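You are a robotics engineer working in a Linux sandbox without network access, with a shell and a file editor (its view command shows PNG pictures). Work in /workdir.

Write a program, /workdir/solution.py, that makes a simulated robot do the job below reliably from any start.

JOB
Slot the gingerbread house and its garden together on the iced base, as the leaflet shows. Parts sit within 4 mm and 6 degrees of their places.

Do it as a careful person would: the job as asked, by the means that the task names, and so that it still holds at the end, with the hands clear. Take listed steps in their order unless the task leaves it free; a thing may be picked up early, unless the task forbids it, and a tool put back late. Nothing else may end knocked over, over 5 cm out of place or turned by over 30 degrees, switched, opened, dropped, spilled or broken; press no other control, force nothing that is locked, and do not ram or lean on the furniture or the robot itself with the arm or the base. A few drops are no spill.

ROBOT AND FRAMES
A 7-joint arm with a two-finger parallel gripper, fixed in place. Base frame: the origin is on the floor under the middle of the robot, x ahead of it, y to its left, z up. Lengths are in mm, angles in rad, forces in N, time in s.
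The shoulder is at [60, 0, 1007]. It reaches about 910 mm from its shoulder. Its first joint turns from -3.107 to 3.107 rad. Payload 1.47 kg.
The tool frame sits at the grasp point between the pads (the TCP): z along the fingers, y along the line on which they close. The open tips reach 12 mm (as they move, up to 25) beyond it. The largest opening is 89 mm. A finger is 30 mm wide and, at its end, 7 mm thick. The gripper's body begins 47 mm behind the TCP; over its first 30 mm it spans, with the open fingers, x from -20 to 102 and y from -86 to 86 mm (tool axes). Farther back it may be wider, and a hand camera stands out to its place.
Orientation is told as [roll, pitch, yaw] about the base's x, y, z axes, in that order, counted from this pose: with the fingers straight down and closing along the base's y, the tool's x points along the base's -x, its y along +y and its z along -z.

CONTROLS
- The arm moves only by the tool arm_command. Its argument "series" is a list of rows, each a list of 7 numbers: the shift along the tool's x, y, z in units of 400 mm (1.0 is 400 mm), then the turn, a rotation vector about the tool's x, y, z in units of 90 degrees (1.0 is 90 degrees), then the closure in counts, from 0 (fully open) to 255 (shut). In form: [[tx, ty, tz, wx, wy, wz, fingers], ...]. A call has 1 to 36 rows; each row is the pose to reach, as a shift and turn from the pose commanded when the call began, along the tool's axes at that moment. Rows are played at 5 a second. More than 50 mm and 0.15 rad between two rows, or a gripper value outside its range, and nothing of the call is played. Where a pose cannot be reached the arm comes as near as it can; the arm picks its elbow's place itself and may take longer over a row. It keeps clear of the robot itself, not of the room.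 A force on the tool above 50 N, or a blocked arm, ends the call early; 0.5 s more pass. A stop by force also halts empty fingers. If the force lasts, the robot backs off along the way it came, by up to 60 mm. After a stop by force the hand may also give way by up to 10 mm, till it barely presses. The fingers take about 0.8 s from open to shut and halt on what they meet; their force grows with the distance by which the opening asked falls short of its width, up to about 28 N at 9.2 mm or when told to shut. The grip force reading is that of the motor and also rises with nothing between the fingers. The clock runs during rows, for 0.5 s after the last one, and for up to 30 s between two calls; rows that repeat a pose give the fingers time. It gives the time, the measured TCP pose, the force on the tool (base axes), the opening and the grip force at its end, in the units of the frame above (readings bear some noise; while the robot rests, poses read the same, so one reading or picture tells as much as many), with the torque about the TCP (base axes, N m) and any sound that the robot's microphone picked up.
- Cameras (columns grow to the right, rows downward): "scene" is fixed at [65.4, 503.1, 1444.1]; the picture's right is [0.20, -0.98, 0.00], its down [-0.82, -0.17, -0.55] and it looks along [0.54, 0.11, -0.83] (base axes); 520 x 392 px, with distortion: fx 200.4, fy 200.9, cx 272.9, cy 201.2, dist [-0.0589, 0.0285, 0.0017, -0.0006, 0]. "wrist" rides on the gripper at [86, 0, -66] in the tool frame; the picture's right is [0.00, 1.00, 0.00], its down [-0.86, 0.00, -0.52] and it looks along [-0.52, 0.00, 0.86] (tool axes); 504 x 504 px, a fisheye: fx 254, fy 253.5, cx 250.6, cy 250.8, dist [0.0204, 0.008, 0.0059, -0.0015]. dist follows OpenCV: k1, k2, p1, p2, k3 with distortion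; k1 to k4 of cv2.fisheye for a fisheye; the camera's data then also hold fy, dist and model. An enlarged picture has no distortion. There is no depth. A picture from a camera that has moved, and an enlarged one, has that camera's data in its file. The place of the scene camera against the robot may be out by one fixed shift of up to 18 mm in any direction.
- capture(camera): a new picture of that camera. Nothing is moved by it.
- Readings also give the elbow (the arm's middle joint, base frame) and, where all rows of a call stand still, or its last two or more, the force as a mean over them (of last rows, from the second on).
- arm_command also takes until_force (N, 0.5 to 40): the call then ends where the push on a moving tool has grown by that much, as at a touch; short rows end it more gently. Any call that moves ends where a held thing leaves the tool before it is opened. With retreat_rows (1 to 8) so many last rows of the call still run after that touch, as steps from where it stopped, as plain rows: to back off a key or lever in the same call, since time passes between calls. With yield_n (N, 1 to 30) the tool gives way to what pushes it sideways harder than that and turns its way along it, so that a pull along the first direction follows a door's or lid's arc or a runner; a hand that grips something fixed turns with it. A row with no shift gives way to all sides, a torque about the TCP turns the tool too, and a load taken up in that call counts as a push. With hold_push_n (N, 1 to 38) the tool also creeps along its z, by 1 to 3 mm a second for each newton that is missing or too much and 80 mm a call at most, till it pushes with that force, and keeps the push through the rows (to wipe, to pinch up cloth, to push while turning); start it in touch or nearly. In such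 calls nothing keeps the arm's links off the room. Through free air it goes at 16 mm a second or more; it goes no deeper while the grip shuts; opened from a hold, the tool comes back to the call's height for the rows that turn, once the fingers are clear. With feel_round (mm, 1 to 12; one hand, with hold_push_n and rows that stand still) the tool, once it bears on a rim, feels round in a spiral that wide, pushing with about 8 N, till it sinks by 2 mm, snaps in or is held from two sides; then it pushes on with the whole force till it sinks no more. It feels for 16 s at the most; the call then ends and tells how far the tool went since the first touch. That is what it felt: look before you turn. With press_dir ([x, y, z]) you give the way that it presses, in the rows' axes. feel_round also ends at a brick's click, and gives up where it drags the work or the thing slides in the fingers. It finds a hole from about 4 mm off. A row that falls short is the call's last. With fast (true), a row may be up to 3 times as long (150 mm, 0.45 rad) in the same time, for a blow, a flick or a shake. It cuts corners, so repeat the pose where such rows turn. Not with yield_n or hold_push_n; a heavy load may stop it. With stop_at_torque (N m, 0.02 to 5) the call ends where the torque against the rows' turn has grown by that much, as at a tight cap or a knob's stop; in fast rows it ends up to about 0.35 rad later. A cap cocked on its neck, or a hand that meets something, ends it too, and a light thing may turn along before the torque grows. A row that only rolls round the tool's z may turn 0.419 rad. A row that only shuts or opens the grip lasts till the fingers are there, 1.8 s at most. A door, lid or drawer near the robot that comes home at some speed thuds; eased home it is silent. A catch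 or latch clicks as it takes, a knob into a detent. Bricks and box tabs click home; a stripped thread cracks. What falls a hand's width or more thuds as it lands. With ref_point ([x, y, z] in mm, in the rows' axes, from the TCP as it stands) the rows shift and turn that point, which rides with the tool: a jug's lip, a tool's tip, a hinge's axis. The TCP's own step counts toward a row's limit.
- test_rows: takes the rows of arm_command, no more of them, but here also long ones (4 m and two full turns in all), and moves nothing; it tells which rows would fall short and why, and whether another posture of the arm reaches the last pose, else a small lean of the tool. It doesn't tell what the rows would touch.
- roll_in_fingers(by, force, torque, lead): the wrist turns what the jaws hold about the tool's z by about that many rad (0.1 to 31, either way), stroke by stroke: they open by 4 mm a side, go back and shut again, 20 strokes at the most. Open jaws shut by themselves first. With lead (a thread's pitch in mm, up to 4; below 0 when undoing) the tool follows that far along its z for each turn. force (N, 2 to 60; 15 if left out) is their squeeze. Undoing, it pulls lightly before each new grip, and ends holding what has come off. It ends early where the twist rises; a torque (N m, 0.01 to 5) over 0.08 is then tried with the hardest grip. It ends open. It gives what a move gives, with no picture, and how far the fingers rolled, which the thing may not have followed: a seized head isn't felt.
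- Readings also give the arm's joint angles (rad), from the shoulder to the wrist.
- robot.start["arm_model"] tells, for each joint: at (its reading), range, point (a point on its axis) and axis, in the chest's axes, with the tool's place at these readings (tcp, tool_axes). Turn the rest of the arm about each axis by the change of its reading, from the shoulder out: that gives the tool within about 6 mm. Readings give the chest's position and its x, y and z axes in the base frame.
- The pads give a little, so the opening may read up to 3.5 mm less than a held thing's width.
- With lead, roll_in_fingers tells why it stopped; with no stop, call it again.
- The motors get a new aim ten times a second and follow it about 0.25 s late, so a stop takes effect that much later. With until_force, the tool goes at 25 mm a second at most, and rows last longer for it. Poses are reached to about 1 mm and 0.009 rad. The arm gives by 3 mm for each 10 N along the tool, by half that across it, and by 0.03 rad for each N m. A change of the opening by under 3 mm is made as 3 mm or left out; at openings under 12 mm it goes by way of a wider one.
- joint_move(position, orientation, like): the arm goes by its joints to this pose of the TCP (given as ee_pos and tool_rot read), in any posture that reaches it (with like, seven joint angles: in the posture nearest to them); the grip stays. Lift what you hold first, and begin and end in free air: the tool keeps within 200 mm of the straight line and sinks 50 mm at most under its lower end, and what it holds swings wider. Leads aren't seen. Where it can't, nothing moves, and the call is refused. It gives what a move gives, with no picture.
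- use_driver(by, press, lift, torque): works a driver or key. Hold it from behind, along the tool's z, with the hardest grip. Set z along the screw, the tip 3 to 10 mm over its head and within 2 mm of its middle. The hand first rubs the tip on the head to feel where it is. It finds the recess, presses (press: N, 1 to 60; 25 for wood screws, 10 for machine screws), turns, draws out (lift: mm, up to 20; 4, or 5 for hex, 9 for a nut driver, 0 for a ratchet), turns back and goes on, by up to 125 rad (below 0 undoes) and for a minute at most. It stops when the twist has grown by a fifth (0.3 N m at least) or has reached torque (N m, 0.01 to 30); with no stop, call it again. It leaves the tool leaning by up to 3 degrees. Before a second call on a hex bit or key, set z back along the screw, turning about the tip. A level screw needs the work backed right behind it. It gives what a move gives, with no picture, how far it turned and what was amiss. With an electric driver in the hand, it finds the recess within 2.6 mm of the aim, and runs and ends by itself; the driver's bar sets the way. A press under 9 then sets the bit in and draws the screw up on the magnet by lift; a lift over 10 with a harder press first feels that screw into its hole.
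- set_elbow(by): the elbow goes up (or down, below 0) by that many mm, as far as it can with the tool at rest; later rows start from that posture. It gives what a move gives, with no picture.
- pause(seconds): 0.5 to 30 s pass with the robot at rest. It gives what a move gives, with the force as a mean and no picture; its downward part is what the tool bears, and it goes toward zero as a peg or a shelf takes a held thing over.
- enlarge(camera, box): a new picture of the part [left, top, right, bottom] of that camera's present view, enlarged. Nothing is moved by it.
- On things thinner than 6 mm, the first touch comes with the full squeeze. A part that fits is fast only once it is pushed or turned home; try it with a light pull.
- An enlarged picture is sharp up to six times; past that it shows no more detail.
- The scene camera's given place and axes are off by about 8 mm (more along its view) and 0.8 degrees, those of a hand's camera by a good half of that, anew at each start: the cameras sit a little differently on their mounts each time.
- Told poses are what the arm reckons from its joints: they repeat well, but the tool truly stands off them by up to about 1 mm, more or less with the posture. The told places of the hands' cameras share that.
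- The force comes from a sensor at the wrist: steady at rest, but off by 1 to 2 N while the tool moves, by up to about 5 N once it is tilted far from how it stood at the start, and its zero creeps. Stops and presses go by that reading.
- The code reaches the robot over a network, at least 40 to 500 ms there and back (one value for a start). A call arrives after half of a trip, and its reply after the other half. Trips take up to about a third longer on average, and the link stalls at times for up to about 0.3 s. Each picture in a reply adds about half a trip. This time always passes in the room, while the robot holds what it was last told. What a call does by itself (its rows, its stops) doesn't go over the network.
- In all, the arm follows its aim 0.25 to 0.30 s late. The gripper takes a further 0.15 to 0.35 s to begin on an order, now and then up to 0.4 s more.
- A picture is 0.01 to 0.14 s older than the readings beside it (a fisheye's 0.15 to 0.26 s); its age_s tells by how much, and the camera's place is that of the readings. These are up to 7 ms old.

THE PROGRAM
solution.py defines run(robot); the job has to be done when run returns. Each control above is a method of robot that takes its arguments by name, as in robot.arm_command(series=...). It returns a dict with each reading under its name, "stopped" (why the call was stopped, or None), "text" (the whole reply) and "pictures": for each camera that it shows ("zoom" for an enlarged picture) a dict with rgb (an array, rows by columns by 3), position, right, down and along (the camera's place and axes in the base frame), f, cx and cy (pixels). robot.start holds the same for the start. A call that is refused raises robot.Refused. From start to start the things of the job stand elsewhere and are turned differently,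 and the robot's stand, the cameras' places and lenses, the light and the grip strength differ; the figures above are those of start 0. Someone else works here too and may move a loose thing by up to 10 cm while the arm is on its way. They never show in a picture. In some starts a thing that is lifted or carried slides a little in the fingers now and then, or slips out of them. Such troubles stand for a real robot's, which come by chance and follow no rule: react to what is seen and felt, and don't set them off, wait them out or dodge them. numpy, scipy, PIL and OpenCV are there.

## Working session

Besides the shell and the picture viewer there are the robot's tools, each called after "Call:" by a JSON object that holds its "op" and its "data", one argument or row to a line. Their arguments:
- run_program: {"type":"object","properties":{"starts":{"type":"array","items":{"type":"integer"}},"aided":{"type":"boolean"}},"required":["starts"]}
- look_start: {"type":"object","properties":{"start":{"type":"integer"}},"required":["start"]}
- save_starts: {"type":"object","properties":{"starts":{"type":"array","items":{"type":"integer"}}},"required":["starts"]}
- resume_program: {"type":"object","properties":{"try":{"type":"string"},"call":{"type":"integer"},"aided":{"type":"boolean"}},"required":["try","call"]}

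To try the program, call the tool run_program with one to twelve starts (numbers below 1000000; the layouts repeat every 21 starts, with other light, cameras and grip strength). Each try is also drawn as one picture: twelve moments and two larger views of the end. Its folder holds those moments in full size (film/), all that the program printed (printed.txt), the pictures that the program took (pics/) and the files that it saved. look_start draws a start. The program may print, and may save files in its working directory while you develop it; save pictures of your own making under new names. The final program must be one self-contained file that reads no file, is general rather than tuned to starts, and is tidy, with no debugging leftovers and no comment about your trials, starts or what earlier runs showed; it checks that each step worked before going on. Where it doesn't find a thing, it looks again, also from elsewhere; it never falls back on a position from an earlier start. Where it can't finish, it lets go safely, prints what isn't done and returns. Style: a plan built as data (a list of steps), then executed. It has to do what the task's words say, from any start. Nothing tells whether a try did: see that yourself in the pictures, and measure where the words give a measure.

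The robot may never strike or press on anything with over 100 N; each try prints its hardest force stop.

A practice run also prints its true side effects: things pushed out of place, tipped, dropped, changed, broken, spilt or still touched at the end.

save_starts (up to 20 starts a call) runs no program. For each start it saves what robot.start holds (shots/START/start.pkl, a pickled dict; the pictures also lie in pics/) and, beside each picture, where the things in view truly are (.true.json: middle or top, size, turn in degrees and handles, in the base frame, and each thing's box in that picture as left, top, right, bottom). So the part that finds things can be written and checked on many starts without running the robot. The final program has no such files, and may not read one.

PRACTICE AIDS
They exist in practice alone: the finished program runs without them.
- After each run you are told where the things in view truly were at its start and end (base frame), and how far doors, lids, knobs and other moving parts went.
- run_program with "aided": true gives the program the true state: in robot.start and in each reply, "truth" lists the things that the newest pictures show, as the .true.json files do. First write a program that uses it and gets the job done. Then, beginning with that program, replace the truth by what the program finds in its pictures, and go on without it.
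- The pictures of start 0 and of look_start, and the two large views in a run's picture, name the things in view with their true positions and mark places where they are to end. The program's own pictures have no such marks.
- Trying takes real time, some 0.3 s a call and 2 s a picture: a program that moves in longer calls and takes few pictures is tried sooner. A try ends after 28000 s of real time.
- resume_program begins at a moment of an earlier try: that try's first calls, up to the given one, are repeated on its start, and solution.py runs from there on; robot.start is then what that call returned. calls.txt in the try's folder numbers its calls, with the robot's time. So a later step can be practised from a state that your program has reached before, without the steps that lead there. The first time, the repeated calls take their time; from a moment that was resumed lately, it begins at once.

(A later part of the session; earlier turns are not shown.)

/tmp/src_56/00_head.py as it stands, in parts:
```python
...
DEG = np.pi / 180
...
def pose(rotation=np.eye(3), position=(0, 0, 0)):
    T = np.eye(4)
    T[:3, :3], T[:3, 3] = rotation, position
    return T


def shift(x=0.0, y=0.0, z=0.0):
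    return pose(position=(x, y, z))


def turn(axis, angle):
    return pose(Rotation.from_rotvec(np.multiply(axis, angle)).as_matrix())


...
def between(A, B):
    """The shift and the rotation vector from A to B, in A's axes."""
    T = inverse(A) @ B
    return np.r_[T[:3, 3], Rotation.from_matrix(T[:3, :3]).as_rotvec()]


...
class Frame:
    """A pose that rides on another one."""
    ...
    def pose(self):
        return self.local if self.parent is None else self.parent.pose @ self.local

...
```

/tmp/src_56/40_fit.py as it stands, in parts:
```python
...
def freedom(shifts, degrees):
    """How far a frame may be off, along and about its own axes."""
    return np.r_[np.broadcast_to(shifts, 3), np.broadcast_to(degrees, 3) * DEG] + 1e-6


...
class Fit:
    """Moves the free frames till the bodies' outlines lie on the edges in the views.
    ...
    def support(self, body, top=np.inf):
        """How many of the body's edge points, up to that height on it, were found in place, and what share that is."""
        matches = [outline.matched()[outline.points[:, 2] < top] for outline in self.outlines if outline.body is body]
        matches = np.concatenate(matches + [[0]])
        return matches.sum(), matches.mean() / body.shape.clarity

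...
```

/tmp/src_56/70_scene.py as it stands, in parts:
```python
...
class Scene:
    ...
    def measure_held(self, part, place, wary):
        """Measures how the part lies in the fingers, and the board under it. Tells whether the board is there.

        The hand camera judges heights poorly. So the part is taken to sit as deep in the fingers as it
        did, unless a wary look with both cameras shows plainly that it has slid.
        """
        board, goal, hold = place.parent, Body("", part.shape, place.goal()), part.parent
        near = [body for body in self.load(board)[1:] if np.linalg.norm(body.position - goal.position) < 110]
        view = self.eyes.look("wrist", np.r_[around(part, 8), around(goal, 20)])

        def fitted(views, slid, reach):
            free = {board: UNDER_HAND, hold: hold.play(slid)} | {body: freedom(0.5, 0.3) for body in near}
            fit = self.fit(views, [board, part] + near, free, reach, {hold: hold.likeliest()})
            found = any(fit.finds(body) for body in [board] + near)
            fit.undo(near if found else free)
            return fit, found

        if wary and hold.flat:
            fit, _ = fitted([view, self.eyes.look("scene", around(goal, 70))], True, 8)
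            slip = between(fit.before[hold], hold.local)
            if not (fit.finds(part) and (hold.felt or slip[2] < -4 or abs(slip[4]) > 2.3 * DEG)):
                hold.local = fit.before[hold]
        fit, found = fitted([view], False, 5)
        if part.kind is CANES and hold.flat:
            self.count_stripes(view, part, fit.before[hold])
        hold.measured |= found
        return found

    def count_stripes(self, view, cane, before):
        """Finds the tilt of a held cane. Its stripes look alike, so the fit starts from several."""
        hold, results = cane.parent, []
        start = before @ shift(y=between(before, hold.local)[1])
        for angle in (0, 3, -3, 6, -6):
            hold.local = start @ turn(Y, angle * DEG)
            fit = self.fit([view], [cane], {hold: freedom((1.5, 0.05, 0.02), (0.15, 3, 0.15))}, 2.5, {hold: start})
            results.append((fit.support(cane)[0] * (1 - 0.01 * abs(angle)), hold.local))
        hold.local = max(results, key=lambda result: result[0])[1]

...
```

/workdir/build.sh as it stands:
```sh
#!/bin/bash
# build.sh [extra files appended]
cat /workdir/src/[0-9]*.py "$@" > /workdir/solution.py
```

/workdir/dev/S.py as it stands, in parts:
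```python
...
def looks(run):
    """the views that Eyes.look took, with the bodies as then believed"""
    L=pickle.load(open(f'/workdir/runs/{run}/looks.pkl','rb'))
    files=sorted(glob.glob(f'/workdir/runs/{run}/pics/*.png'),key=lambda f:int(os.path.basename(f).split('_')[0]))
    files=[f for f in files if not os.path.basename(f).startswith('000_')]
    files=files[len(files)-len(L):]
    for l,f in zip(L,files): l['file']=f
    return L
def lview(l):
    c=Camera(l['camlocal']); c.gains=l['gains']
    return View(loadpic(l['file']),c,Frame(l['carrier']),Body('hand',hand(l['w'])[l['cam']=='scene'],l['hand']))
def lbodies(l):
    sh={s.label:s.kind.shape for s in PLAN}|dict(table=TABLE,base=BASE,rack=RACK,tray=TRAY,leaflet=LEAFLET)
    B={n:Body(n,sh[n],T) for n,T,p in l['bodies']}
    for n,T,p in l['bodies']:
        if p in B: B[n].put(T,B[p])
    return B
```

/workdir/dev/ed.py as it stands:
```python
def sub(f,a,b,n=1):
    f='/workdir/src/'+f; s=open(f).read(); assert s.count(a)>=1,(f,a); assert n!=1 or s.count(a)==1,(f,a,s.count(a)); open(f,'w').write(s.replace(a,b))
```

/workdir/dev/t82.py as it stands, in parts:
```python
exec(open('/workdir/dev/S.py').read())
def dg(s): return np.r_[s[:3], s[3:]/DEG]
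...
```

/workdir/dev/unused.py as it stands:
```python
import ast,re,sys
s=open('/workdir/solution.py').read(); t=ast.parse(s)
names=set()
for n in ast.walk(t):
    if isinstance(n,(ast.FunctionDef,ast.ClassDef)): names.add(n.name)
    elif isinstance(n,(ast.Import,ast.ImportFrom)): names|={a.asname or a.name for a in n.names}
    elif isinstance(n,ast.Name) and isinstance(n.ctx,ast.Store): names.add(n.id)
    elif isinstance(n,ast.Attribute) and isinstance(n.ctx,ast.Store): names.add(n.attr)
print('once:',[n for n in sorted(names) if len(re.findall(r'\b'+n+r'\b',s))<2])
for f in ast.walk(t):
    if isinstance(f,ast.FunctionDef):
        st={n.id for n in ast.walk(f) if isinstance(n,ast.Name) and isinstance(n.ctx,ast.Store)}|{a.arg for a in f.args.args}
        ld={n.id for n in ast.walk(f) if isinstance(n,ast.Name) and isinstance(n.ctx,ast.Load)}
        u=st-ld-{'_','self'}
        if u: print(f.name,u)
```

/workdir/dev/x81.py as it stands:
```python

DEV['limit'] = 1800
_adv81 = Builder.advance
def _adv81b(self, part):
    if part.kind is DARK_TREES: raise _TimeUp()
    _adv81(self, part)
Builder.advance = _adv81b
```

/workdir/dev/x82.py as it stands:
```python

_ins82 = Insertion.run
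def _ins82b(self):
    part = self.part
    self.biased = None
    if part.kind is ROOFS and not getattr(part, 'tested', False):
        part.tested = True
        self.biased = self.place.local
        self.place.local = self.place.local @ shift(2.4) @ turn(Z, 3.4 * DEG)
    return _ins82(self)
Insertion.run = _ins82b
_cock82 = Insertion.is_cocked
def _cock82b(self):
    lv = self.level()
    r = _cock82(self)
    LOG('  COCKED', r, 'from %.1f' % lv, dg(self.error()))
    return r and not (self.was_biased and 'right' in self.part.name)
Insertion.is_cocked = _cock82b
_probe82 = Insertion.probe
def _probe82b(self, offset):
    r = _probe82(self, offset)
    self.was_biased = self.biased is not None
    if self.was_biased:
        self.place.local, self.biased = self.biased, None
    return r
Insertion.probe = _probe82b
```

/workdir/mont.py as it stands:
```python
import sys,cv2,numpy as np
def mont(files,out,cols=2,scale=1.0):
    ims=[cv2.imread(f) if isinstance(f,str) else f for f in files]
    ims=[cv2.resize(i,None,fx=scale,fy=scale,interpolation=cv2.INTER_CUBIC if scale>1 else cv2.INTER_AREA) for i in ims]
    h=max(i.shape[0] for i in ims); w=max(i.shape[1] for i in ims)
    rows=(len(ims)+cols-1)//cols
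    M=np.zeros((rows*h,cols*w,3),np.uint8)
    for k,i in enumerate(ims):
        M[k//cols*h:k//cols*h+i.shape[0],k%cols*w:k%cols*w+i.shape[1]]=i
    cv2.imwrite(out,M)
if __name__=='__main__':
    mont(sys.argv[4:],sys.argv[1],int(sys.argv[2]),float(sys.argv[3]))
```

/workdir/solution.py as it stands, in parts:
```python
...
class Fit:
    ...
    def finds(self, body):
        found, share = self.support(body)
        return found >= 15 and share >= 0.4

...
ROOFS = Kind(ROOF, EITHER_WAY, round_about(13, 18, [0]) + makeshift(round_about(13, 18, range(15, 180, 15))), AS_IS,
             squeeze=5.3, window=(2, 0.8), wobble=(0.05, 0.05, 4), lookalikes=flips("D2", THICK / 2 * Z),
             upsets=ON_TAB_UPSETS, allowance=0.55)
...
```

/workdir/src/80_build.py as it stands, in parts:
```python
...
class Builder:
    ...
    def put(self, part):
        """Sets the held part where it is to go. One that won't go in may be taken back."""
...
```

```bash
cd /workdir; cat src/40_fit.py | sed -n 1,230p; grep -n "fit0" runs/057_start179/dev.log | awk '$1+0>0' | sed -n 1,200p | grep -E " (810|814|836)\.[0-9]" | cut -c1-200
```

```text
# ---------------------------------------------------------------------------------------------
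# Measuring poses by fitting outlines to pictures
# ---------------------------------------------------------------------------------------------

def freedom(shifts, degrees):
    """How far a frame may be off, along and about its own axes."""
    return np.r_[np.broadcast_to(shifts, 3), np.broadcast_to(degrees, 3) * DEG] + 1e-6


def hand_eye(sightings, mount, target):
    """A camera's mount, and a target's pose, that agree best with where each view has the target from the camera."""
    def poses(steps):
        return mount @ twist(steps[:6]), target @ twist(steps[6:])

    def misses(steps):
        camera, T = poses(steps)
        return np.concatenate([between(T, view.carrier.pose @ camera @ seen) / freedom(1, 0.3)
                               for view, seen in sightings.items()] + [steps[:6] / freedom(5, 0.6)])

    return poses(least_squares(misses, np.zeros(12), x_scale=np.tile(freedom(1, 0.3), 2), loss="soft_l1").x)


class Outline:
    """The part of a body's outline that a view should show, and where the picture has it.

    A bright ground eats into an outline and a dark one adds to it: it has grown by that many mm.
    """

    def __init__(self, view, body, scenery, growth):
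        self.view, self.body, self.growth = view, body, growth
        T, edges, eye = body.pose, body.shape.edges, view.pose[:3, 3]
        rays = unit(edges.points - carry(inverse(T), eye))
        left, right = (edges.left * rays).sum(1), (edges.right * rays).sum(1)
        across = np.cross(edges.tangents, rays)
        keep = (left * right < 0) & (np.linalg.norm(across, axis=1) > 0.25) & (edges.colours != PLAIN)
        keep &= view.shows(view.project(carry(T, edges.points)), 6)
        outward = unit(across * np.sign((across * (edges.left + edges.right)).sum(1))[:, None])[keep]
        points, colours = edges.points[keep], edges.colours[keep]
        distance = np.linalg.norm(carry(T, points) - eye, axis=1)
        depth, behind = view.trace(carry(T, points + 0.8 * outward), scenery)
        clear = (depth > distance - 1) & ((behind != colours) | (colours == WHITE))
        depth, behind = view.trace(carry(T, points - 1.5 * outward), [b for b in scenery if b is not body])
        clear &= (depth > distance - 1) & ((behind != colours) | (colours == WHITE))
        self.points, self.outward, self.colours = body.as_seen(points[clear]), outward[clear], colours[clear]
        self.tangents = edges.tangents[keep][clear]
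        self.places = self.normals = self.scales = self.weights = None

    def search(self, reach):
        """Looks for each edge point in the picture, up to reach mm to either side."""
        view, T, points = self.view, self.body.pose, self.points + self.growth * self.outward
        places = view.project(carry(T, points))
        along = unit(view.project(carry(T, points + 0.1 * self.tangents)) - places)
        normals = along[:, ::-1] * (1, -1)
        scales = ((view.project(carry(T, points + 0.1 * self.outward)) - places) * normals).sum(1) / 0.1
        normals, scales = normals * np.sign(scales)[:, None], np.abs(scales)
        span = np.clip(reach * scales, 1.5, 70)
        offsets = np.arange(-np.ceil(span.max()) - 6, np.ceil(span.max()) + 6.1, 0.5)
        line = places[:, None] + offsets[:, None] * normals[:, None]
        profile = sum(view.sample(line + k * along[:, None]) for k in (-1, 0, 1)) / 3
        slope = np.linalg.norm(gaussian_filter1d(profile, 1.6, axis=1, order=1), axis=2)
        like = np.zeros(slope.shape)
        for colour in np.unique(self.colours):
            like[self.colours == colour] = likeness(colour, profile[self.colours == colour])
        brightness = profile.min(2)
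        inner = np.where((offsets < 0) & (offsets > -span[:, None] - 6), brightness, 0).max(1, keepdims=True)
        like *= np.where(self.colours[:, None] == WHITE, ramp(brightness / (inner + 0.01), 0.65, 0.85), 1)
        like = uniform_filter1d(like, 4, axis=1)
        peak = (slope >= np.roll(slope, 1, 1)) & (slope > np.roll(slope, -1, 1))
        border = np.maximum(np.roll(like, 5, 1) * (1 - np.roll(like, -6, 1)), self.body.shape.gloss)
        score = peak * ramp(slope, 0.008, 0.05) * border
        score *= (np.abs(offsets) <= span[:, None]) * view.shows(line, 3)
        best = np.argmax(score * (1 - 0.6 * (offsets / span[:, None]) ** 2), 1).clip(1, len(offsets) - 2)
        rows = np.arange(len(best))
        before, at, after = (slope[rows, best + k] for k in (-1, 0, 1))
        found = offsets[best] + 0.25 * np.clip((before - after) / (before - 2 * at + after - 1e-9), -1, 1)
        self.places, self.normals, self.scales = places + found[:, None] * normals, normals, scales + 1e-6
        self.weights = ramp(score[rows, best], 0.08, 0.5)

    def misses(self):
        """By how many pixels each edge point misses, and how that changes as the point shifts."""
        points = carry(self.body.pose, self.points + self.growth * self.outward)
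        places = self.view.project(points + np.r_[np.zeros((1, 3)), 0.01 * np.eye(3)][:, None])
        offsets = ((places - self.places) * self.normals).sum(2)
        return points, offsets[0], (offsets[1:] - offsets[0]).T / 0.01

    def matched(self):
        return self.weights * (np.abs(self.misses()[1]) < 0.6 + 0.45 * self.scales)


class Fit:
    """Moves the free frames till the bodies' outlines lie on the edges in the views.

    An edge has no say in a shift that hardly moves it, such as a shift along a plate seen edge on.
    """

    FAINT, GROWTH = 0.12, 0.15

    def __init__(self, views, bodies, free, scenery, reach, priors=None):
        self.free, self.before = free, {frame: frame.local for frame in free}
        self.priors = self.before | (priors or {})
        self.outlines = []
        reaches = [reach * 0.55 ** k for k in range(8) if reach * 0.55 ** k > 0.8] + [0.7, 0.7]
        for k, reach in enumerate(reaches):
            if k % 2 == 0:
                growths = {(outline.view, outline.body): outline.growth for outline in self.outlines}
                outlines = [Outline(*pair, scenery, growths.get(pair, 0)) for pair in product(views, bodies)]
                self.outlines = [outline for outline in outlines if len(outline.points) > 3]
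            for outline in self.outlines:
                outline.search(reach)
            for tolerance in (0.6, 0.3, 0.2, 0.15):
                self.improve(reach * tolerance)

    def improve(self, tolerance):
        frames, growths = list(self.free), [outline.growth for outline in self.outlines]
        stiffness = np.concatenate([self.free[frame] for frame in frames] + [[self.GROWTH] * len(growths)]) ** -2
        information = np.diag(stiffness)
        pull = stiffness * np.concatenate([between(self.priors[frame], frame.local) for frame in frames] + [growths])
        for outline, which in zip(self.outlines, np.eye(len(growths))):
            points, misses, slopes = outline.misses()
            rates = np.zeros((len(points), len(frames), 6))
            for k, frame in enumerate(frames):
                view = outline.view
                sign = outline.body.rides_on(frame) - (view.carrier.rides_on(frame) or frame is view.camera)
                if sign:
                    T = view.pose if frame is view.camera else frame.pose
                    own = slopes @ T[:3, :3]
                    own *= np.abs(unit(own)) > self.FAINT
                    rates[:, k] = sign * np.c_[own, np.cross(carry(inverse(T), points), own)]
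            rates = np.c_[rates.reshape(len(points), -1), np.outer(outline.scales, which)]
            weights = outline.weights / (1 + (misses / (0.3 + tolerance * outline.scales)) ** 2) ** 2
            weights = weights / (0.7 + 0.2 * outline.scales) ** 2
            information += rates.T @ (weights[:, None] * rates)
            pull += rates.T @ (weights * misses)
        steps, grown = np.split(np.linalg.solve(information, -pull), [6 * len(frames)])
        for frame, step in zip(frames, steps.reshape(-1, 6)):
            frame.local = frame.local @ twist(step)
        for outline, step in zip(self.outlines, grown):
            outline.growth = np.clip(outline.growth + step, -0.7, 0.4)

    def undo(self, frames=None):
        for frame in self.free if frames is None else frames:
            frame.local = self.before[frame]

    def support(self, body, top=np.inf):
        """How many of the body's edge points, up to that height on it, were found in place, and what share that is."""
        matches = [outline.matched()[outline.points[:, 2] < top] for outline in self.outlines if outline.body is body]
        matches = np.concatenate(matches + [[0]])
        return matches.sum(), matches.mean() / body.shape.clarity

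    def finds(self, body):
        found, share = self.support(body)
        return found >= 15 and share >= 0.4

    def doubts(self, body):
        """Tells whether a view that should show much of the body doesn't."""
        return any(outline.matched().mean() < 0.3 * body.shape.clarity
                   for outline in self.outlines if outline.body is body and len(outline.points) >= 40)


85: 810.6   fit013 0.7s base 235/0.91 right_roof_panel 194/0.88 right_side_wall 23/0.89 door 51/0.44 back_gable 0/0.00 front_gable 4/0.80 left_roof_panel 61/0.95
91: 814.3   fit014 0.6s base 207/0.91 right_roof_panel 170/0.85 right_side_wall 21/0.89 door 52/0.45 back_gable 0/0.00 front_gable 0/0.00 left_roof_panel 74/0.99
108: 836.3   fit015 0.6s base 231/0.95 right_roof_panel 33/0.24 right_side_wall 19/0.85 door 56/0.51 back_gable 0/0.00 front_gable 0/0.00 left_roof_panel 142/0.93
```

```bash
cd /workdir; cat > dev/t83.py <<'EOF'
exec(open('/workdir/dev/S.py').read())
def dg(s): return np.r_[s[:3], s[3:]/DEG]
def replay(run, l, verbose=True):
    B=lbodies(l); name=[n for n,T,p in l['bodies'] if p=='held'][0]; part=B[name]; view=lview(l)
    hold=Frame(part.pose@shift(z=14)@turn(Z,-90*DEG)); part.put(part.pose,hold); start=hold.local; out=[]
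    for angle in (0,4,-4,8,-8):
        hold.local=start@turn(Y,angle*DEG)
        fit=Fit([view],[part],{hold:freedom((1.5,0.4,0.02),(1.5,3,3))},list(B.values()),4,{hold:start})
        out.append((*fit.support(part),dg(between(start,hold.local))))
    print(run,l['t'],name[:5],'first %d %.2f'%out[0][:2],out[0][2].round(1),'| best %d %.2f'%max(out,key=lambda o:o[0])[:2],max(out,key=lambda o:o[0])[2].round(1))
for run in sys.argv[1:]:
    for l in looks(run):
        if l['cam']=='wrist' and any(p=='held' and 'roof' in n for n,T,p in l['bodies']): replay(run,l)
EOF
python3 dev/t83.py 057_start179 056_start179 053_start159 053_start170 051_start152 051_start156 050_start144 045_start102 2>&1 | cut -c1-200
```

```text
057_start179 740.6 left  first 98 0.47 [ 3.1  0.5 -0.   4.5 -1.2 -2.5] | best 99 0.44 [ 3.7  0.5 -0.   4.2 -4.8 -0.6]
057_start179 744.4 left  first 92 0.42 [ 2.   0.5  0.   5.2  4.1 -3.4] | best 95 0.44 [ 1.4  0.6 -0.   5.1 -3.5  0.8]
057_start179 756.0 left  first 97 0.48 [ 0.2  0.6 -0.   5.1  0.2  1. ] | best 97 0.48 [ 0.2  0.6 -0.   5.1  0.1  1. ]
057_start179 810.6 right first 93 0.46 [-1.8  0.2  0.   2.6  4.4 -2.6] | best 95 0.40 [ 2.5  0.3 -0.   2.4 -4.3  2.6]
057_start179 814.3 right first 52 0.25 [-1.6 -0.1 -0.   0.4 -0.5 -2.9] | best 104 0.46 [-1.4 -0.6 -0.  -3.3 -4.8 -2.7]
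057_start179 836.3 right first 100 0.74 [-1.2 -0.5 -0.  -3.8 -3.   5.8] | best 115 0.82 [-1.8 -0.6 -0.  -3.4 -5.8  3.7]
057_start179 896.3 right first 76 0.36 [-0.   0.3  0.   2.8  4.2 -2.5] | best 86 0.41 [-0.3 -0.4 -0.  -3.5  4.4  1.7]
057_start179 899.9 right first 78 0.40 [-0.4 -0.4  0.  -2.2  0.9  0.4] | best 96 0.51 [-0.7 -0.5 -0.  -1.8 -0.7 -0.4]
056_start179 696.0 left  first 92 0.45 [ 2.4  0.5 -0.   3.8 -0.6 -4.1] | best 96 0.44 [ 2.9  0.5 -0.   3.4 -3.4 -2.5]
056_start179 699.6 left  first 89 0.45 [-0.   0.5  0.   4.8  1.8 -1.4] | best 94 0.45 [ 1.   0.5  0.   4.6 -1.2  0.4]
056_start179 714.6 left  first 80 0.39 [ 1.  -0.6 -0.  -4.6  6.9  3.1] | best 98 0.48 [ 1.  -0.6 -0.  -4.5 -1.  -0.5]
056_start179 729.4 left  first 48 0.24 [-0.3 -0.2 -0.  -0.7  7.1  0.1] | best 51 0.25 [ 1.  -0.4 -0.  -2.2 -1.4  2.6]
056_start179 743.3 left  first 94 0.46 [ 0.3  0.6 -0.   4.5  0.8  0. ] | best 94 0.46 [ 0.3  0.6 -0.   4.5  0.8  0. ]
056_start179 756.8 left  first 92 0.45 [-0.5  0.4 -0.   2.8 -0.3 -0.1] | best 92 0.46 [-0.5  0.4 -0.   2.8 -0.3 -0.1]
056_start179 810.2 right first 97 0.45 [ 0.9  0.2  0.   2.5  4.5 -3. ] | best 100 0.44 [-1.4  0.3  0.   2.1 -4.8  2.6]
056_start179 814.1 right first 97 0.48 [ 0.5  0.2  0.   3.8  4.6 -2.7] | best 104 0.45 [-0.1 -0.4 -0.  -3.8 -5.1 -2.9]
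053_start159 563.3 left  first 93 0.44 [ 0.3  0.1  0.   2.9 -5.3  2.8] | best 108 0.52 [ 0.1  0.4 -0.   2.1 -0.6  0.4]
053_start159 566.5 left  first 90 0.44 [-0.   0.3  0.   3.9 -5.5  2.6] | best 96 0.44 [-0.4  0.4  0.   3.6 -1.8  0.7]
053_start159 620.8 right first 57 0.28 [-1.5 -0.1 -0.  -0.9  0.7  0.9] | best 85 0.40 [-1.8  0.3 -0.   4.   7.7  1.1]
053_start159 624.5 right first 57 0.30 [-0.4  0.3 -0.   2.7 -0.7 -0. ] | best 58 0.31 [-0.4  0.3 -0.   2.6 -0.7 -0.2]
053_start159 633.9 right first 45 0.27 [ 1.  -0.   0.  -0.7 -0.4 -3.1] | best 86 0.44 [ 0.9 -0.8  0.  -5.8 -4.2 -0.5]
053_start159 641.6 right first 40 0.21 [ 0.3 -0.1 -0.  -0.4  0.2 -0.4] | best 87 0.45 [ 0.3 -0.8  0.  -5.8 -3.1 -0.9]
053_start170 767.0 left  first 126 0.56 [ 0.6  0.6 -0.   2.9 -0.   0.4] | best 127 0.56 [ 0.5  0.6 -0.   2.9 -0.   0.4]
053_start170 770.3 left  first 121 0.57 [-0.1  0.7 -0.   3.7 -0.7  0.2] | best 121 0.57 [-0.1  0.7 -0.   3.7 -0.7  0.2]
053_start170 889.1 right first 96 0.48 [ 0.5 -0.5  0.  -4.2 -0.2 -0.2] | best 96 0.48 [ 0.5 -0.5  0.  -4.2 -0.2 -0.2]
053_start170 892.2 right first 31 0.20 [ 0.8 -0.  -0.  -0.1 -0.1 -1.1] | best 87 0.46 [ 0.7  0.6  0.   4.6  0.1 -0. ]
053_start170 905.1 right first 82 0.45 [ 0.4  0.7  0.   4.8 -0.6  0.2] | best 82 0.45 [ 0.4  0.7  0.   4.8 -0.6  0.2]
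053_start170 918.2 right first 27 0.14 [-0.9  0.3  0.   1.4  5.1  1.6] | best 81 0.46 [-0.8  0.7 -0.   4.7  1.6  0.5]
051_start152 614.8 left  first 56 0.24 [-1.9 -0.   0.  -0.  -6.7  0.6] | best 97 0.42 [-2.5  0.7 -0.   5.   2.8 -0.2]
051_start152 618.9 left  first 91 0.42 [ 0.4 -0.4 -0.  -3.2 -0.6 -0.3] | best 103 0.43 [-0.2 -0.4 -0.  -3.1  3.4  1.9]
051_start152 632.4 left  first 110 0.46 [ 0.2 -0.5  0.  -4.2 -4.6  2.5] | best 111 0.47 [ 0.1 -0.5  0.  -4.2 -4.5  2.6]
051_start152 643.5 left  first 124 0.50 [-0.1 -0.4 -0.  -2.9  1.4  0. ] | best 124 0.50 [-0.1 -0.4 -0.  -2.9  1.4  0. ]
051_start152 918.8 right first 92 0.47 [-0.5 -0.5  0.  -3.4  1.4  0.7] | best 106 0.53 [-0.3 -0.4 -0.  -3.4 -0.2 -0.1]
051_start152 924.1 right first 58 0.31 [-0.2 -0.4  0.  -3.3  2.   0.8] | best 110 0.56 [-0.5 -0.6 -0.  -3.3 -0.2  0. ]
051_start156 491.1 left  first 128 0.51 [ 1.2 -0.   0.   0.4 -0.2  0.2] | best 128 0.51 [ 1.2 -0.   0.   0.4 -0.2  0.2]
051_start156 494.4 left  first 110 0.46 [ 0.8 -0.   0.   0.  -0.2  0.2] | best 110 0.47 [ 0.9 -0.   0.   0.  -0.2  0.2]
051_start156 503.9 left  first 118 0.51 [0.9 0.  0.  0.7 0.3 1.5] | best 120 0.53 [0.8 0.  0.  0.7 0.3 1.5]
051_start156 515.1 left  first 147 0.60 [-0.3 -0.  -0.   0.3  1.2  0.3] | best 147 0.60 [-0.3 -0.  -0.   0.3  1.2  0.3]
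051_start156 566.8 right first 122 0.55 [-1.2 -0.2 -0.  -2.3  2.4  1.7] | best 130 0.58 [-1.3 -0.1 -0.  -2.5  3.1  2.2]
051_start156 570.3 right first 125 0.57 [-1.4 -0.3 -0.  -2.7 -0.3 -0.2] | best 125 0.57 [-1.4 -0.3 -0.  -2.7 -0.3 -0.2]
050_start144 539.5 left  first 122 0.57 [-0.6 -0.3  0.  -4.3 -0.4 -0.8] | best 122 0.57 [-0.6 -0.3  0.  -4.3 -0.4 -0.8]
050_start144 543.2 left  first 121 0.55 [-0.4 -0.3  0.  -3.8 -1.1 -0.6] | best 121 0.55 [-0.4 -0.3  0.  -3.8 -1.1 -0.6]
050_start144 598.5 right first 131 0.58 [ 0.1  0.5 -0.   3.2 -0.7  0.3] | best 131 0.58 [ 0.1  0.5 -0.   3.2 -0.7  0.3]
050_start144 602.4 right first 125 0.59 [-0.4 -0.4  0.  -3.6 -0.8 -0.4] | best 125 0.59 [-0.4 -0.4  0.  -3.6 -0.8 -0.4]
050_start144 615.4 right first 126 0.60 [ 0.2 -0.3 -0.  -3.8  3.9 -0.5] | best 126 0.60 [ 0.2 -0.3 -0.  -3.8  3.9 -0.5]
050_start144 627.3 right first 122 0.61 [ 0.2 -0.2  0.  -3.6 -0.2 -0.5] | best 123 0.62 [ 0.2 -0.2  0.  -3.5 -0.2 -0.5]
050_start144 640.9 right first 43 0.33 [ 0.7  0.2 -0.   0.5 -2.2  1.3] | best 119 0.60 [ 0.5 -0.2  0.  -3.5  0.2 -0.1]
045_start102 937.4 left  first 107 0.48 [-1.1 -0.5 -0.  -3.9  1.4 -2.7] | best 107 0.48 [-1.1 -0.5 -0.  -3.9  1.4 -2.7]
045_start102 941.0 left  first 101 0.46 [-0.2 -0.7  0.  -5.5  0.2 -0. ] | best 101 0.46 [-0.2 -0.7  0.  -5.5  0.2 -0. ]
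045_start102 1004.7 left  first 35 0.17 [ 0.9 -0.   0.  -0.4  6.9 -0.2] | best 87 0.42 [ 1.5  0.8 -0.   6.3 -5.5  1. ]
045_start102 1008.0 left  first 32 0.16 [ 0.6 -0.   0.   0.1  5.9 -0.6] | best 75 0.38 [ 1.4  0.7 -0.   6.  -5.   0.4]
045_start102 1018.9 left  first 84 0.40 [ 1.   0.8 -0.   5.9 -1.   1.1] | best 84 0.40 [ 1.   0.8 -0.   5.9 -1.   1.1]
045_start102 1026.9 left  first 79 0.40 [-0.3  0.4 -0.   3.6 -3.1 -0.3] | best 79 0.40 [-0.3  0.4 -0.   3.6 -3.1 -0.3]
045_start102 1034.9 left  first 82 0.41 [-0.3  0.5 -0.   3.6 -2.1  0.1] | best 82 0.41 [-0.3  0.5 -0.   3.6 -2.1  0.1]
045_start102 1042.8 left  first 87 0.43 [-0.2  0.4 -0.   3.3 -1.9  0.2] | best 87 0.43 [-0.2  0.4 -0.   3.3 -1.9  0.2]
045_start102 1052.2 left  first 81 0.42 [ 0.2  0.4 -0.   3.1  0.4  2.4] | best 81 0.42 [ 0.2  0.4 -0.   3.1  0.4  2.4]
045_start102 1062.0 left  first 87 0.43 [ 0.2  0.4 -0.   3.1 -1.2  1.1] | best 87 0.43 [ 0.2  0.4 -0.   3.1 -1.2  1.1]
045_start102 1072.7 left  first 83 0.40 [-0.6  0.4 -0.   3.6  0.6 -2.7] | best 84 0.41 [-0.6  0.4 -0.   3.6  0.7 -2.8]
045_start102 1082.0 left  first 90 0.46 [-0.5  0.3 -0.   2.6 -1.3 -0. ] | best 90 0.46 [-0.5  0.3 -0.   2.6 -1.3 -0. ]
045_start102 1094.5 left  first 91 0.47 [-0.2  0.3 -0.   2.8 -1.   0.1] | best 91 0.47 [-0.2  0.3 -0.   2.8 -1.   0.1]
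045_start102 1106.5 left  first 88 0.45 [-0.5  0.3 -0.   1.9 -0.3 -0.1] | best 88 0.45 [-0.5  0.3 -0.   1.9 -0.3 -0.1]
045_start102 1118.9 left  first 91 0.46 [-0.1  0.3 -0.   2.5 -0.6  0.8] | best 92 0.46 [-0.1  0.3 -0.   2.5 -0.6  0.8]
045_start102 1132.8 left  first 78 0.41 [-0.6  0.3 -0.   2.7 -1.6  1. ] | best 83 0.42 [-0.7  0.4 -0.   2.7  0.5 -0.3]
045_start102 1143.3 left  first 102 0.51 [-0.5  0.4 -0.   2.7  0.   0.4] | best 102 0.51 [-0.5  0.4 -0.   2.7  0.   0.4]
045_start102 1153.8 left  first 94 0.47 [-0.1  0.3 -0.   2.2 -0.3 -0.5] | best 96 0.48 [-0.1  0.3 -0.   2.2 -0.3 -0.5]
045_start102 1157.5 left  first 89 0.55 [-0.3  0.4 -0.   3.2  0.3 -0.2] | best 89 0.55 [-0.3  0.4 -0.   3.2  0.3 -0.2]
045_start102 1161.2 left  first 94 0.44 [-0.4  0.4 -0.   3.1  0.3 -0.3] | best 94 0.44 [-0.4  0.4 -0.   3.1  0.3 -0.3]
045_start102 1164.7 left  first 96 0.46 [-0.   0.4 -0.   3.  -0.  -0. ] | best 96 0.46 [-0.   0.4 -0.   3.  -0.  -0. ]
045_start102 1174.9 left  first 86 0.45 [-1.   0.5 -0.   3.3 -0.7  0.1] | best 95 0.48 [-0.8  0.5 -0.   3.3 -0.3 -0.2]
045_start102 1185.1 left  first 104 0.52 [-0.7  0.4 -0.   2.5  0.4  0.6] | best 104 0.52 [-0.7  0.4 -0.   2.5  0.3  0.6]
045_start102 1239.2 right first 109 0.51 [ 0.3 -0.3 -0.  -2.8 -0.6  0. ] | best 109 0.51 [ 0.3 -0.3 -0.  -2.8 -0.6  0. ]
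045_start102 1242.5 right first 116 0.57 [-0.   0.7 -0.   3.9 -0.8  0.3] | best 116 0.57 [-0.1  0.7 -0.   4.  -0.8  0.3]
```

```bash
cd /workdir; python3 - <<'EOF'
s=open('dev/t83.py').read()
s=s.replace("start=hold.local; out=[]","start=hold.local; out=[]\n    w=float([x for x in open(f'/workdir/runs/{run}/dev.log') if ' held ' in x and 'IH' in x and float(x.split()[0])>=l['t']-.06][0].split(' w ')[1].split()[0]); sq=1-np.clip(18-w,0,1.2)/18\n    part.as_seen=lambda p: p*(sq,1,1)")
s=s.replace("(1.5,3,3)","(1.5,2,2)")
open('dev/t83.py','w').write(s)
EOF
python3 dev/t83.py 057_start179 056_start179 053_start159 053_start170 051_start152 051_start156 050_start144  2>&1 | cut -c1-200 | sed 's/_start//'
```

```text
057179 740.6 left  first 138 0.65 [ 3.2 -0.7  0.   1.  -2.  -2.1] | best 144 0.67 [ 3.2 -0.7 -0.   1.1 -2.1 -2. ]
057179 744.4 left  first 135 0.65 [ 0.2 -0.5 -0.   1.6 -1.2 -0.4] | best 135 0.65 [ 0.2 -0.5 -0.   1.6 -1.2 -0.4]
057179 756.0 left  first 141 0.67 [ 0.8 -0.3 -0.   0.4  0.7  0.8] | best 150 0.71 [ 0.9 -0.4 -0.   0.4  0.7  0.7]
057179 810.6 right first 192 0.89 [-0.3 -0.4  0.  -0.7 -0.1  0.1] | best 192 0.89 [-0.3 -0.4  0.  -0.7 -0.1  0.1]
057179 814.3 right first 170 0.87 [ 0.  -0.1  0.   0.1 -0.  -0. ] | best 170 0.87 [ 0.  -0.1  0.   0.1 -0.  -0. ]
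057179 836.3 right first 33 0.24 [-0.9 -0.1  0.  -1.  -0.6  1.2] | best 126 0.85 [-0.7 -0.   0.   0.1 -5.7  4. ]
057179 896.3 right first 159 0.82 [ 0.  -0.3 -0.   0.1  0.1 -0.3] | best 159 0.82 [ 0.  -0.3 -0.   0.1  0.1 -0.3]
057179 899.9 right first 155 0.83 [-0.4 -0.   0.   1.3 -1.  -0.5] | best 156 0.83 [-0.4 -0.   0.   1.3 -1.  -0.5]
056179 696.0 left  first 174 0.83 [ 2.8 -0.3 -0.  -1.  -2.5 -3. ] | best 174 0.83 [ 2.8 -0.3 -0.  -1.  -2.5 -3. ]
056179 699.6 left  first 168 0.82 [ 0.2 -0.  -0.  -0.2 -0.8  0.1] | best 168 0.82 [ 0.2 -0.  -0.  -0.2 -0.8  0.1]
056179 714.6 left  first 164 0.81 [-0.  -0.  -0.   1.1 -0.2 -0.2] | best 165 0.81 [-0.  -0.  -0.   1.  -0.2 -0.2]
056179 729.4 left  first 170 0.81 [ 0.1 -0.1 -0.   0.5 -0.8 -0.1] | best 170 0.81 [ 0.1 -0.1 -0.   0.5 -0.8 -0.1]
056179 743.3 left  first 177 0.87 [ 0.5 -0.2 -0.   0.4  1.4 -0.3] | best 177 0.87 [ 0.5 -0.2 -0.   0.4  1.4 -0.3]
056179 756.8 left  first 184 0.88 [-0.5 -0.  -0.  -1.5 -0.4 -0.3] | best 184 0.88 [-0.5 -0.  -0.  -1.5 -0.4 -0.3]
056179 810.2 right first 193 0.88 [-0.  -0.3  0.  -1.1 -0.1 -0.3] | best 193 0.88 [-0.  -0.3  0.  -1.1 -0.1 -0.3]
056179 814.1 right first 189 0.88 [ 0.1 -0.   0.  -0.  -0.   0. ] | best 189 0.88 [ 0.1 -0.   0.  -0.  -0.   0. ]
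053159 563.3 left  first 184 0.89 [ 0.3 -0.3  0.  -1.   0.2  0.2] | best 184 0.89 [ 0.3 -0.3  0.  -1.   0.2  0.2]
053159 566.5 left  first 184 0.90 [-0.   0.   0.  -0.1 -0.  -0. ] | best 184 0.90 [-0.   0.   0.  -0.1 -0.  -0. ]
053159 620.8 right first 137 0.70 [-1.8 -0.4 -0.  -0.   0.4  5.3] | best 167 0.83 [-2.  -0.8 -0.   0.4 -0.2  5.8]
053159 624.5 right first 157 0.82 [-0.8 -0.6 -0.   0.3 -1.2  1.6] | best 157 0.82 [-0.8 -0.6 -0.   0.3 -1.2  1.6]
053159 633.9 right first 163 0.87 [ 0.8 -0.2 -0.   0.2 -0.6  0.8] | best 172 0.87 [ 0.8 -0.2 -0.   0.1 -0.6  0.8]
053159 641.6 right first 174 0.90 [ 0.1 -0.2 -0.   0.2 -0.1  0.2] | best 175 0.90 [ 0.1 -0.2 -0.   0.2 -0.1  0.2]
053170 767.0 left  first 187 0.82 [ 0.6 -0.2  0.  -0.5  0.6  0.3] | best 187 0.82 [ 0.6 -0.2  0.  -0.5  0.6  0.3]
053170 770.3 left  first 190 0.86 [ 0.  -0.   0.   0.1  0.1  0. ] | best 190 0.86 [ 0.  -0.   0.   0.1  0.1  0. ]
053170 889.1 right first 155 0.78 [ 0.   0.2 -0.   0.1 -0.6 -0.1] | best 156 0.78 [-0.   0.2 -0.   0.1 -0.6 -0.1]
053170 892.2 right first 146 0.81 [-0.1  0.2  0.   0.2 -0.9  0.2] | best 146 0.81 [-0.1  0.2  0.   0.3 -0.9  0.2]
053170 905.1 right first 90 0.76 [ 0.   0.1 -0.   0.2 -0.9  0.2] | best 120 0.77 [-0.4  0.2  0.   0.9 -1.7  0.6]
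053170 918.2 right first 156 0.80 [-0.3  0.2  0.   1.1  1.5  0.6] | best 160 0.81 [-0.2  0.3  0.   1.   1.5  0.6]
051152 614.8 left  first 79 0.37 [-1.4 -0.1  0.   0.1 -2.7  0.6] | best 104 0.47 [-2.2 -0.4 -0.  -3.1  3.   1.3]
051152 618.9 left  first 111 0.48 [-0.3 -0.  -0.  -0.4 -1.4 -0.8] | best 112 0.49 [-0.3 -0.1 -0.  -0.4 -1.4 -0.8]
051152 632.4 left  first 98 0.42 [ 0.4 -0.1  0.  -1.6 -6.7  1.5] | best 119 0.50 [ 0.2 -0.2  0.  -1.3 -4.2  2.8]
051152 643.5 left  first 130 0.52 [-0.1 -0.  -0.  -0.   1.5  0.1] | best 135 0.53 [-0.1 -0.  -0.   0.   1.6  0.1]
051152 918.8 right first 178 0.89 [-0.2 -0.1 -0.   0.6  0.  -0.2] | best 178 0.89 [-0.2 -0.1 -0.   0.6  0.  -0.2]
051152 924.1 right first 176 0.88 [ 0.1 -0.  -0.   0.2  0.1 -0.1] | best 176 0.88 [ 0.1 -0.  -0.   0.2  0.1 -0.1]
051156 491.1 left  first 124 0.50 [ 0.3  0.1 -0.   0.8 -0.   2.1] | best 125 0.51 [ 0.9  0.1  0.   0.4 -0.   0.4]
051156 494.4 left  first 115 0.50 [-0.   0.2 -0.   0.5 -0.2  2.1] | best 115 0.49 [-0.   0.2 -0.   0.5 -0.2  2. ]
051156 503.9 left  first 113 0.49 [0.2 0.1 0.  0.6 0.5 1.1] | best 120 0.52 [0.6 0.1 0.  0.7 0.4 1.5]
051156 515.1 left  first 145 0.59 [-0.3  0.  -0.   0.3  1.2  0.2] | best 145 0.59 [-0.3  0.  -0.   0.3  1.2  0.2]
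051156 566.8 right first 200 0.88 [ 0.1  0.  -0.   0.6  0.3  0.2] | best 200 0.88 [ 0.1  0.  -0.   0.6  0.3  0.2]
051156 570.3 right first 194 0.88 [-0.1  0.1 -0.  -0.1  0.  -0. ] | best 194 0.88 [-0.1  0.1 -0.  -0.1  0.  -0. ]
050144 539.5 left  first 199 0.90 [-0.2 -0.1  0.  -0.2  0.9 -0.2] | best 199 0.90 [-0.2 -0.1  0.  -0.2  0.9 -0.2]
050144 543.2 left  first 193 0.88 [-0.  -0.   0.   0.   0.1 -0. ] | best 193 0.88 [-0.  -0.   0.   0.   0.1 -0. ]
050144 598.5 right first 185 0.87 [ 0.5 -0.1  0.  -0.1  0.4  0.1] | best 185 0.87 [ 0.5 -0.1  0.  -0.1  0.4  0.1]
050144 602.4 right first 167 0.83 [ 0.  -0.   0.   0.1  0.1  0.1] | best 167 0.83 [ 0.  -0.   0.   0.1  0.1  0.1]
050144 615.4 right first 163 0.87 [ 0.3 -0.1  0.   0.3  4.7 -0.1] | best 163 0.87 [ 0.3 -0.1  0.   0.3  4.7 -0.1]
050144 627.3 right first 188 0.93 [ 0.1 -0.1  0.   0.3  0.5 -0.2] | best 188 0.93 [ 0.1 -0.1  0.   0.3  0.5 -0.2]
050144 640.9 right first 126 0.64 [0.3 0.2 0.  0.5 1.5 0.6] | best 126 0.64 [0.3 0.2 0.  0.5 1.5 0.6]
```

```bash
cd /workdir; cat > /tmp/e2.py <<'EOF'
import sys; sys.path.insert(0,'/workdir/dev')
from ed import sub
sub('70_scene.py','''            self.count_stripes(view, part, fit.before[hold])
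''','''            self.find_tilt(view, part, fit.before[hold], freedom((1.5, 0.05, 0.02), (0.15, 3, 0.15)), 2.5)
        elif part.kind is ROOFS and not fit.finds(part):
            self.find_tilt(view, part, fit.before[hold], freedom((1.5, 0.4, 0.02), (1.5, 3, 2)), 4)
''')
sub('70_scene.py','''    def count_stripes(self, view, cane, before):
        """Finds the tilt of a held cane. Its stripes look alike, so the fit starts from several."""
        hold, results = cane.parent, []
''','''    def find_tilt(self, view, part, before, play, reach):
        """Fits a held part from several tilts, for a cane's stripes look alike and a roof panel's ends swing far."""
        hold, results = part.parent, []
''')
sub('70_scene.py','''            fit = self.fit([view], [cane], {hold: freedom((1.5, 0.05, 0.02), (0.15, 3, 0.15))}, 2.5, {hold: start})
            results.append((fit.support(cane)[0] * (1 - 0.01 * abs(angle)), hold.local))
''','''            fit = self.fit([view], [part], {hold: play}, reach, {hold: start})
            results.append((fit.support(part)[0] * (1 - 0.01 * abs(angle)), hold.local))
''')
EOF
python3 /tmp/e2.py; awk 'length>120' src/*.py; grep -n count_stripes src/* dev/hooks.py; sed -i "s/    return r and not (self.was_biased.*/    return r/" dev/x82.py;  ./build.sh dev/_state.py dev/hooks.py dev/x81.py dev/x82.py; python3 -c "import ast;ast.parse(open('solution.py').read())"
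```

```text
(no output)
```

Call:
{"op": "resume_program", "data": {
  "try": "056_start179",
  "call": 317
}}

```text
start 179: the program ran to its end; ended at 866 s after 109 calls; force stops 0; side effects: none; picture: runs/058_start179/film.png
truly, at the start (base frame, mm): iced house base middle [453.0, 329.0, 750.0], turned -48.0 degrees; gingerbread side wall middle [262.0, 673.0, 780.0], turned -43.0 degrees; gingerbread gable middle [303.0, 717.0, 803.0], turned -43.0 degrees; dark tree half middle [196.0, 653.0, 782.0], turned -43.0 degrees; light tree half middle [293.0, 561.0, 787.0], turned -43.0 degrees; gingerbread fence middle [179.0, 586.0, 767.0], turned -43.0 degrees; gingerbread roof panel middle [649.0, 157.0, 772.0], turned -34.0 degrees; candy cane middle [567.0, 76.0, 782.0], turned -34.0 degrees; gingerbread side wall middle [358.0, 582.0, 780.0], turned -43.0 degrees; gingerbread gable middle [399.0, 626.0, 803.0], turned -43.0 degrees; dark tree half middle [244.0, 607.0, 782.0], turned -43.0 degrees; light tree half middle [341.0, 516.0, 787.0], turned -43.0 degrees; gingerbread fence middle [275.0, 495.0, 767.0], turned -43.0 degrees; gingerbread roof panel middle [755.0, 84.0, 772.0], turned -34.0 degrees; candy cane middle [616.0, 42.0, 782.0], turned -34.0 degrees; chocolate door middle [190.0, 500.0, 773.0], turned -43.0 degrees
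truly, at the end (base frame, mm): iced house base middle [453.0, 329.0, 750.0], turned -48.0 degrees; gingerbread side wall middle [513.0, 323.0, 783.0], turned 42.0 degrees; gingerbread gable middle [453.0, 329.0, 806.0], turned 133.0 degrees; dark tree half middle [189.0, 624.0, 782.0], turned -44.0 degrees; light tree half middle [285.0, 531.0, 787.0], turned -44.0 degrees; gingerbread fence middle [172.0, 557.0, 767.0], turned -44.0 degrees; gingerbread roof panel middle [453.0, 388.0, 840.0], turned -47.0 degrees; candy cane middle [567.0, 76.0, 782.0], turned -34.0 degrees; gingerbread side wall middle [452.0, 389.0, 783.0], turned 43.0 degrees; gingerbread gable middle [512.0, 384.0, 806.0], turned -47.0 degrees; dark tree half middle [236.0, 578.0, 782.0], turned -44.0 degrees; light tree half middle [333.0, 486.0, 787.0], turned -43.0 degrees; gingerbread fence middle [267.0, 464.0, 767.0], turned -44.0 degrees; gingerbread roof panel middle [513.0, 325.0, 840.0], turned -47.0 degrees; candy cane middle [616.0, 42.0, 782.0], turned -34.0 degrees; chocolate door middle [445.0, 321.0, 776.0], turned -48.0 degrees
TIME UP
```

```bash
cd /workdir; grep -E "MOVE|DONE|PROBE|COCKED|examined|held|TROUBLE|STOP|way_up|inspected" runs/058_start179/dev.log | cut -c1-200
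```

```text
 652.5 MOVE left roof panel
 695.1   held [ 1.02  0.11 28.54 -0.07  0.64  3.24] IH [ 0.1  0.7  0.   0.5  0.2 -0. ] w 16.8 
 698.8   held [ 2.69  0.25 16.45  0.34  0.59  3.52] IH [ 0.1  0.6  0.   1.   0.2 -0. ] w 16.8 
 713.4   STOP stopped in row 4: the force on the tool changed by as much as was aske [0.5, -0.5, 0.3] w 16.8
 713.4   PROBE [0. 0.] at [ 0.23  0.36  6.7  -0.06 -0.15 -0.21] F [-0.02 -0.21 -0.13] end 0.0
 715.4   held [ 2.14 -1.6  15.39 -5.13 -0.31  2.66] IH [ 0.3  0.5  0.   0.9  5.3 -0.5] w 16.8 
 731.0   STOP stopped in row 9: the force on the tool changed by as much as was aske [1.0, -1.0, 1.8] w 16.8
 731.0   PROBE [-0.2 -0.1] at [-0.08 -0.73  2.27  0.05 -0.04  0.02] F [ 1.51 -0.25  0.69] end 0.0
 733.2   STOP stopped in row 7: the force on the tool changed by as much as was aske [0.9, -1.0, 2.3] w 16.8
 733.2   COCKED False from 2.3 [ 0.61 -0.14 -0.27  0.05 -0.04  0.02]
 748.4   examined True [-0.5  0.  -0.7  0.1 -1.5  0.5] 
 748.4 DONE left roof panel [ 0. -0.  0.  0.  0.  0.] rounds 1
 748.4 MOVE right roof panel
 772.2   held [ 2.5  -3.65 28.4   0.1  -0.16 -0.15] IH [-2.2  0.6 -0.  -0.  -0.  -3.7] w 16.8 
 776.1   held [ 2.53 -1.22 16.38 -0.61  0.5   2.99] IH [-3.1  0.7 -0.   0.1  0.4 -3.9] w 16.8 
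 783.0   PROBE [0. 0.] at [ 0.06 -0.33 11.56  0.14 -0.16  0.06] F [-0.27  0.37  2.75] end 0.0
 784.6   held [ 2.12  1.52 15.24 -0.25  0.58  3.23] IH [-2.   0.6 -0.   0.8  0.8 -4.1] w 16.8 
 798.8   STOP stopped in row 11: the force on the tool changed by as much as was ask [1.3, 0.4, 1.0] w 16.8
 798.8   PROBE [-0.2  0.1] at [-0.47  0.78  1.15 -0.01  0.11  0.05] F [-0.8   0.29  1.16] end 0.0
 798.8   COCKED False from 1.1 [-0.47  0.78  1.15 -0.01  0.11  0.05]
 815.3   examined True [-0.4  1.3 -1.  -0.5  1.5  0.4] 
 815.3 DONE right roof panel [-0. -0. -0. -0. -0.  0.] rounds 1
 815.3 MOVE chimney
 844.8   held [ 0.21  3.29 17.31 -0.42  0.16  0.03] IH [-1.1  0.   0.  -0.  -0.6  0. ] w 29.6 
 848.7   held [ 0.39 -0.69  4.78 -0.85 -0.34  0.08] IH [-0.8  0.   0.   0.  -1.2  0.1] w 29.6 
 857.0   PROBE [0. 0.] at [-0.2   0.38 -0.09  0.12  0.    0.08] F [-0.62 -0.38  2.7 ] end 0.0
 857.0   COCKED False from -0.1 [-0.2   0.38 -0.09  0.12  0.    0.08]
 865.1   examined True [ 0.1 -0.5 -0.6  0.1  0.2  0.4] 
 865.1 DONE chimney [ 0. -0.  0.  0. -0. -0.] rounds 1
```

```bash
cd /workdir; ./build.sh; python3 -c "import ast;ast.parse(open('solution.py').read())"; awk 'length>120' solution.py; python3 dev/unused.py; grep -c DEV solution.py; wc -l solution.py; cp solution.py /tmp/clean59.py; cp -r src /tmp/src_59
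```

```text
once: []
0
2896 solution.py
```

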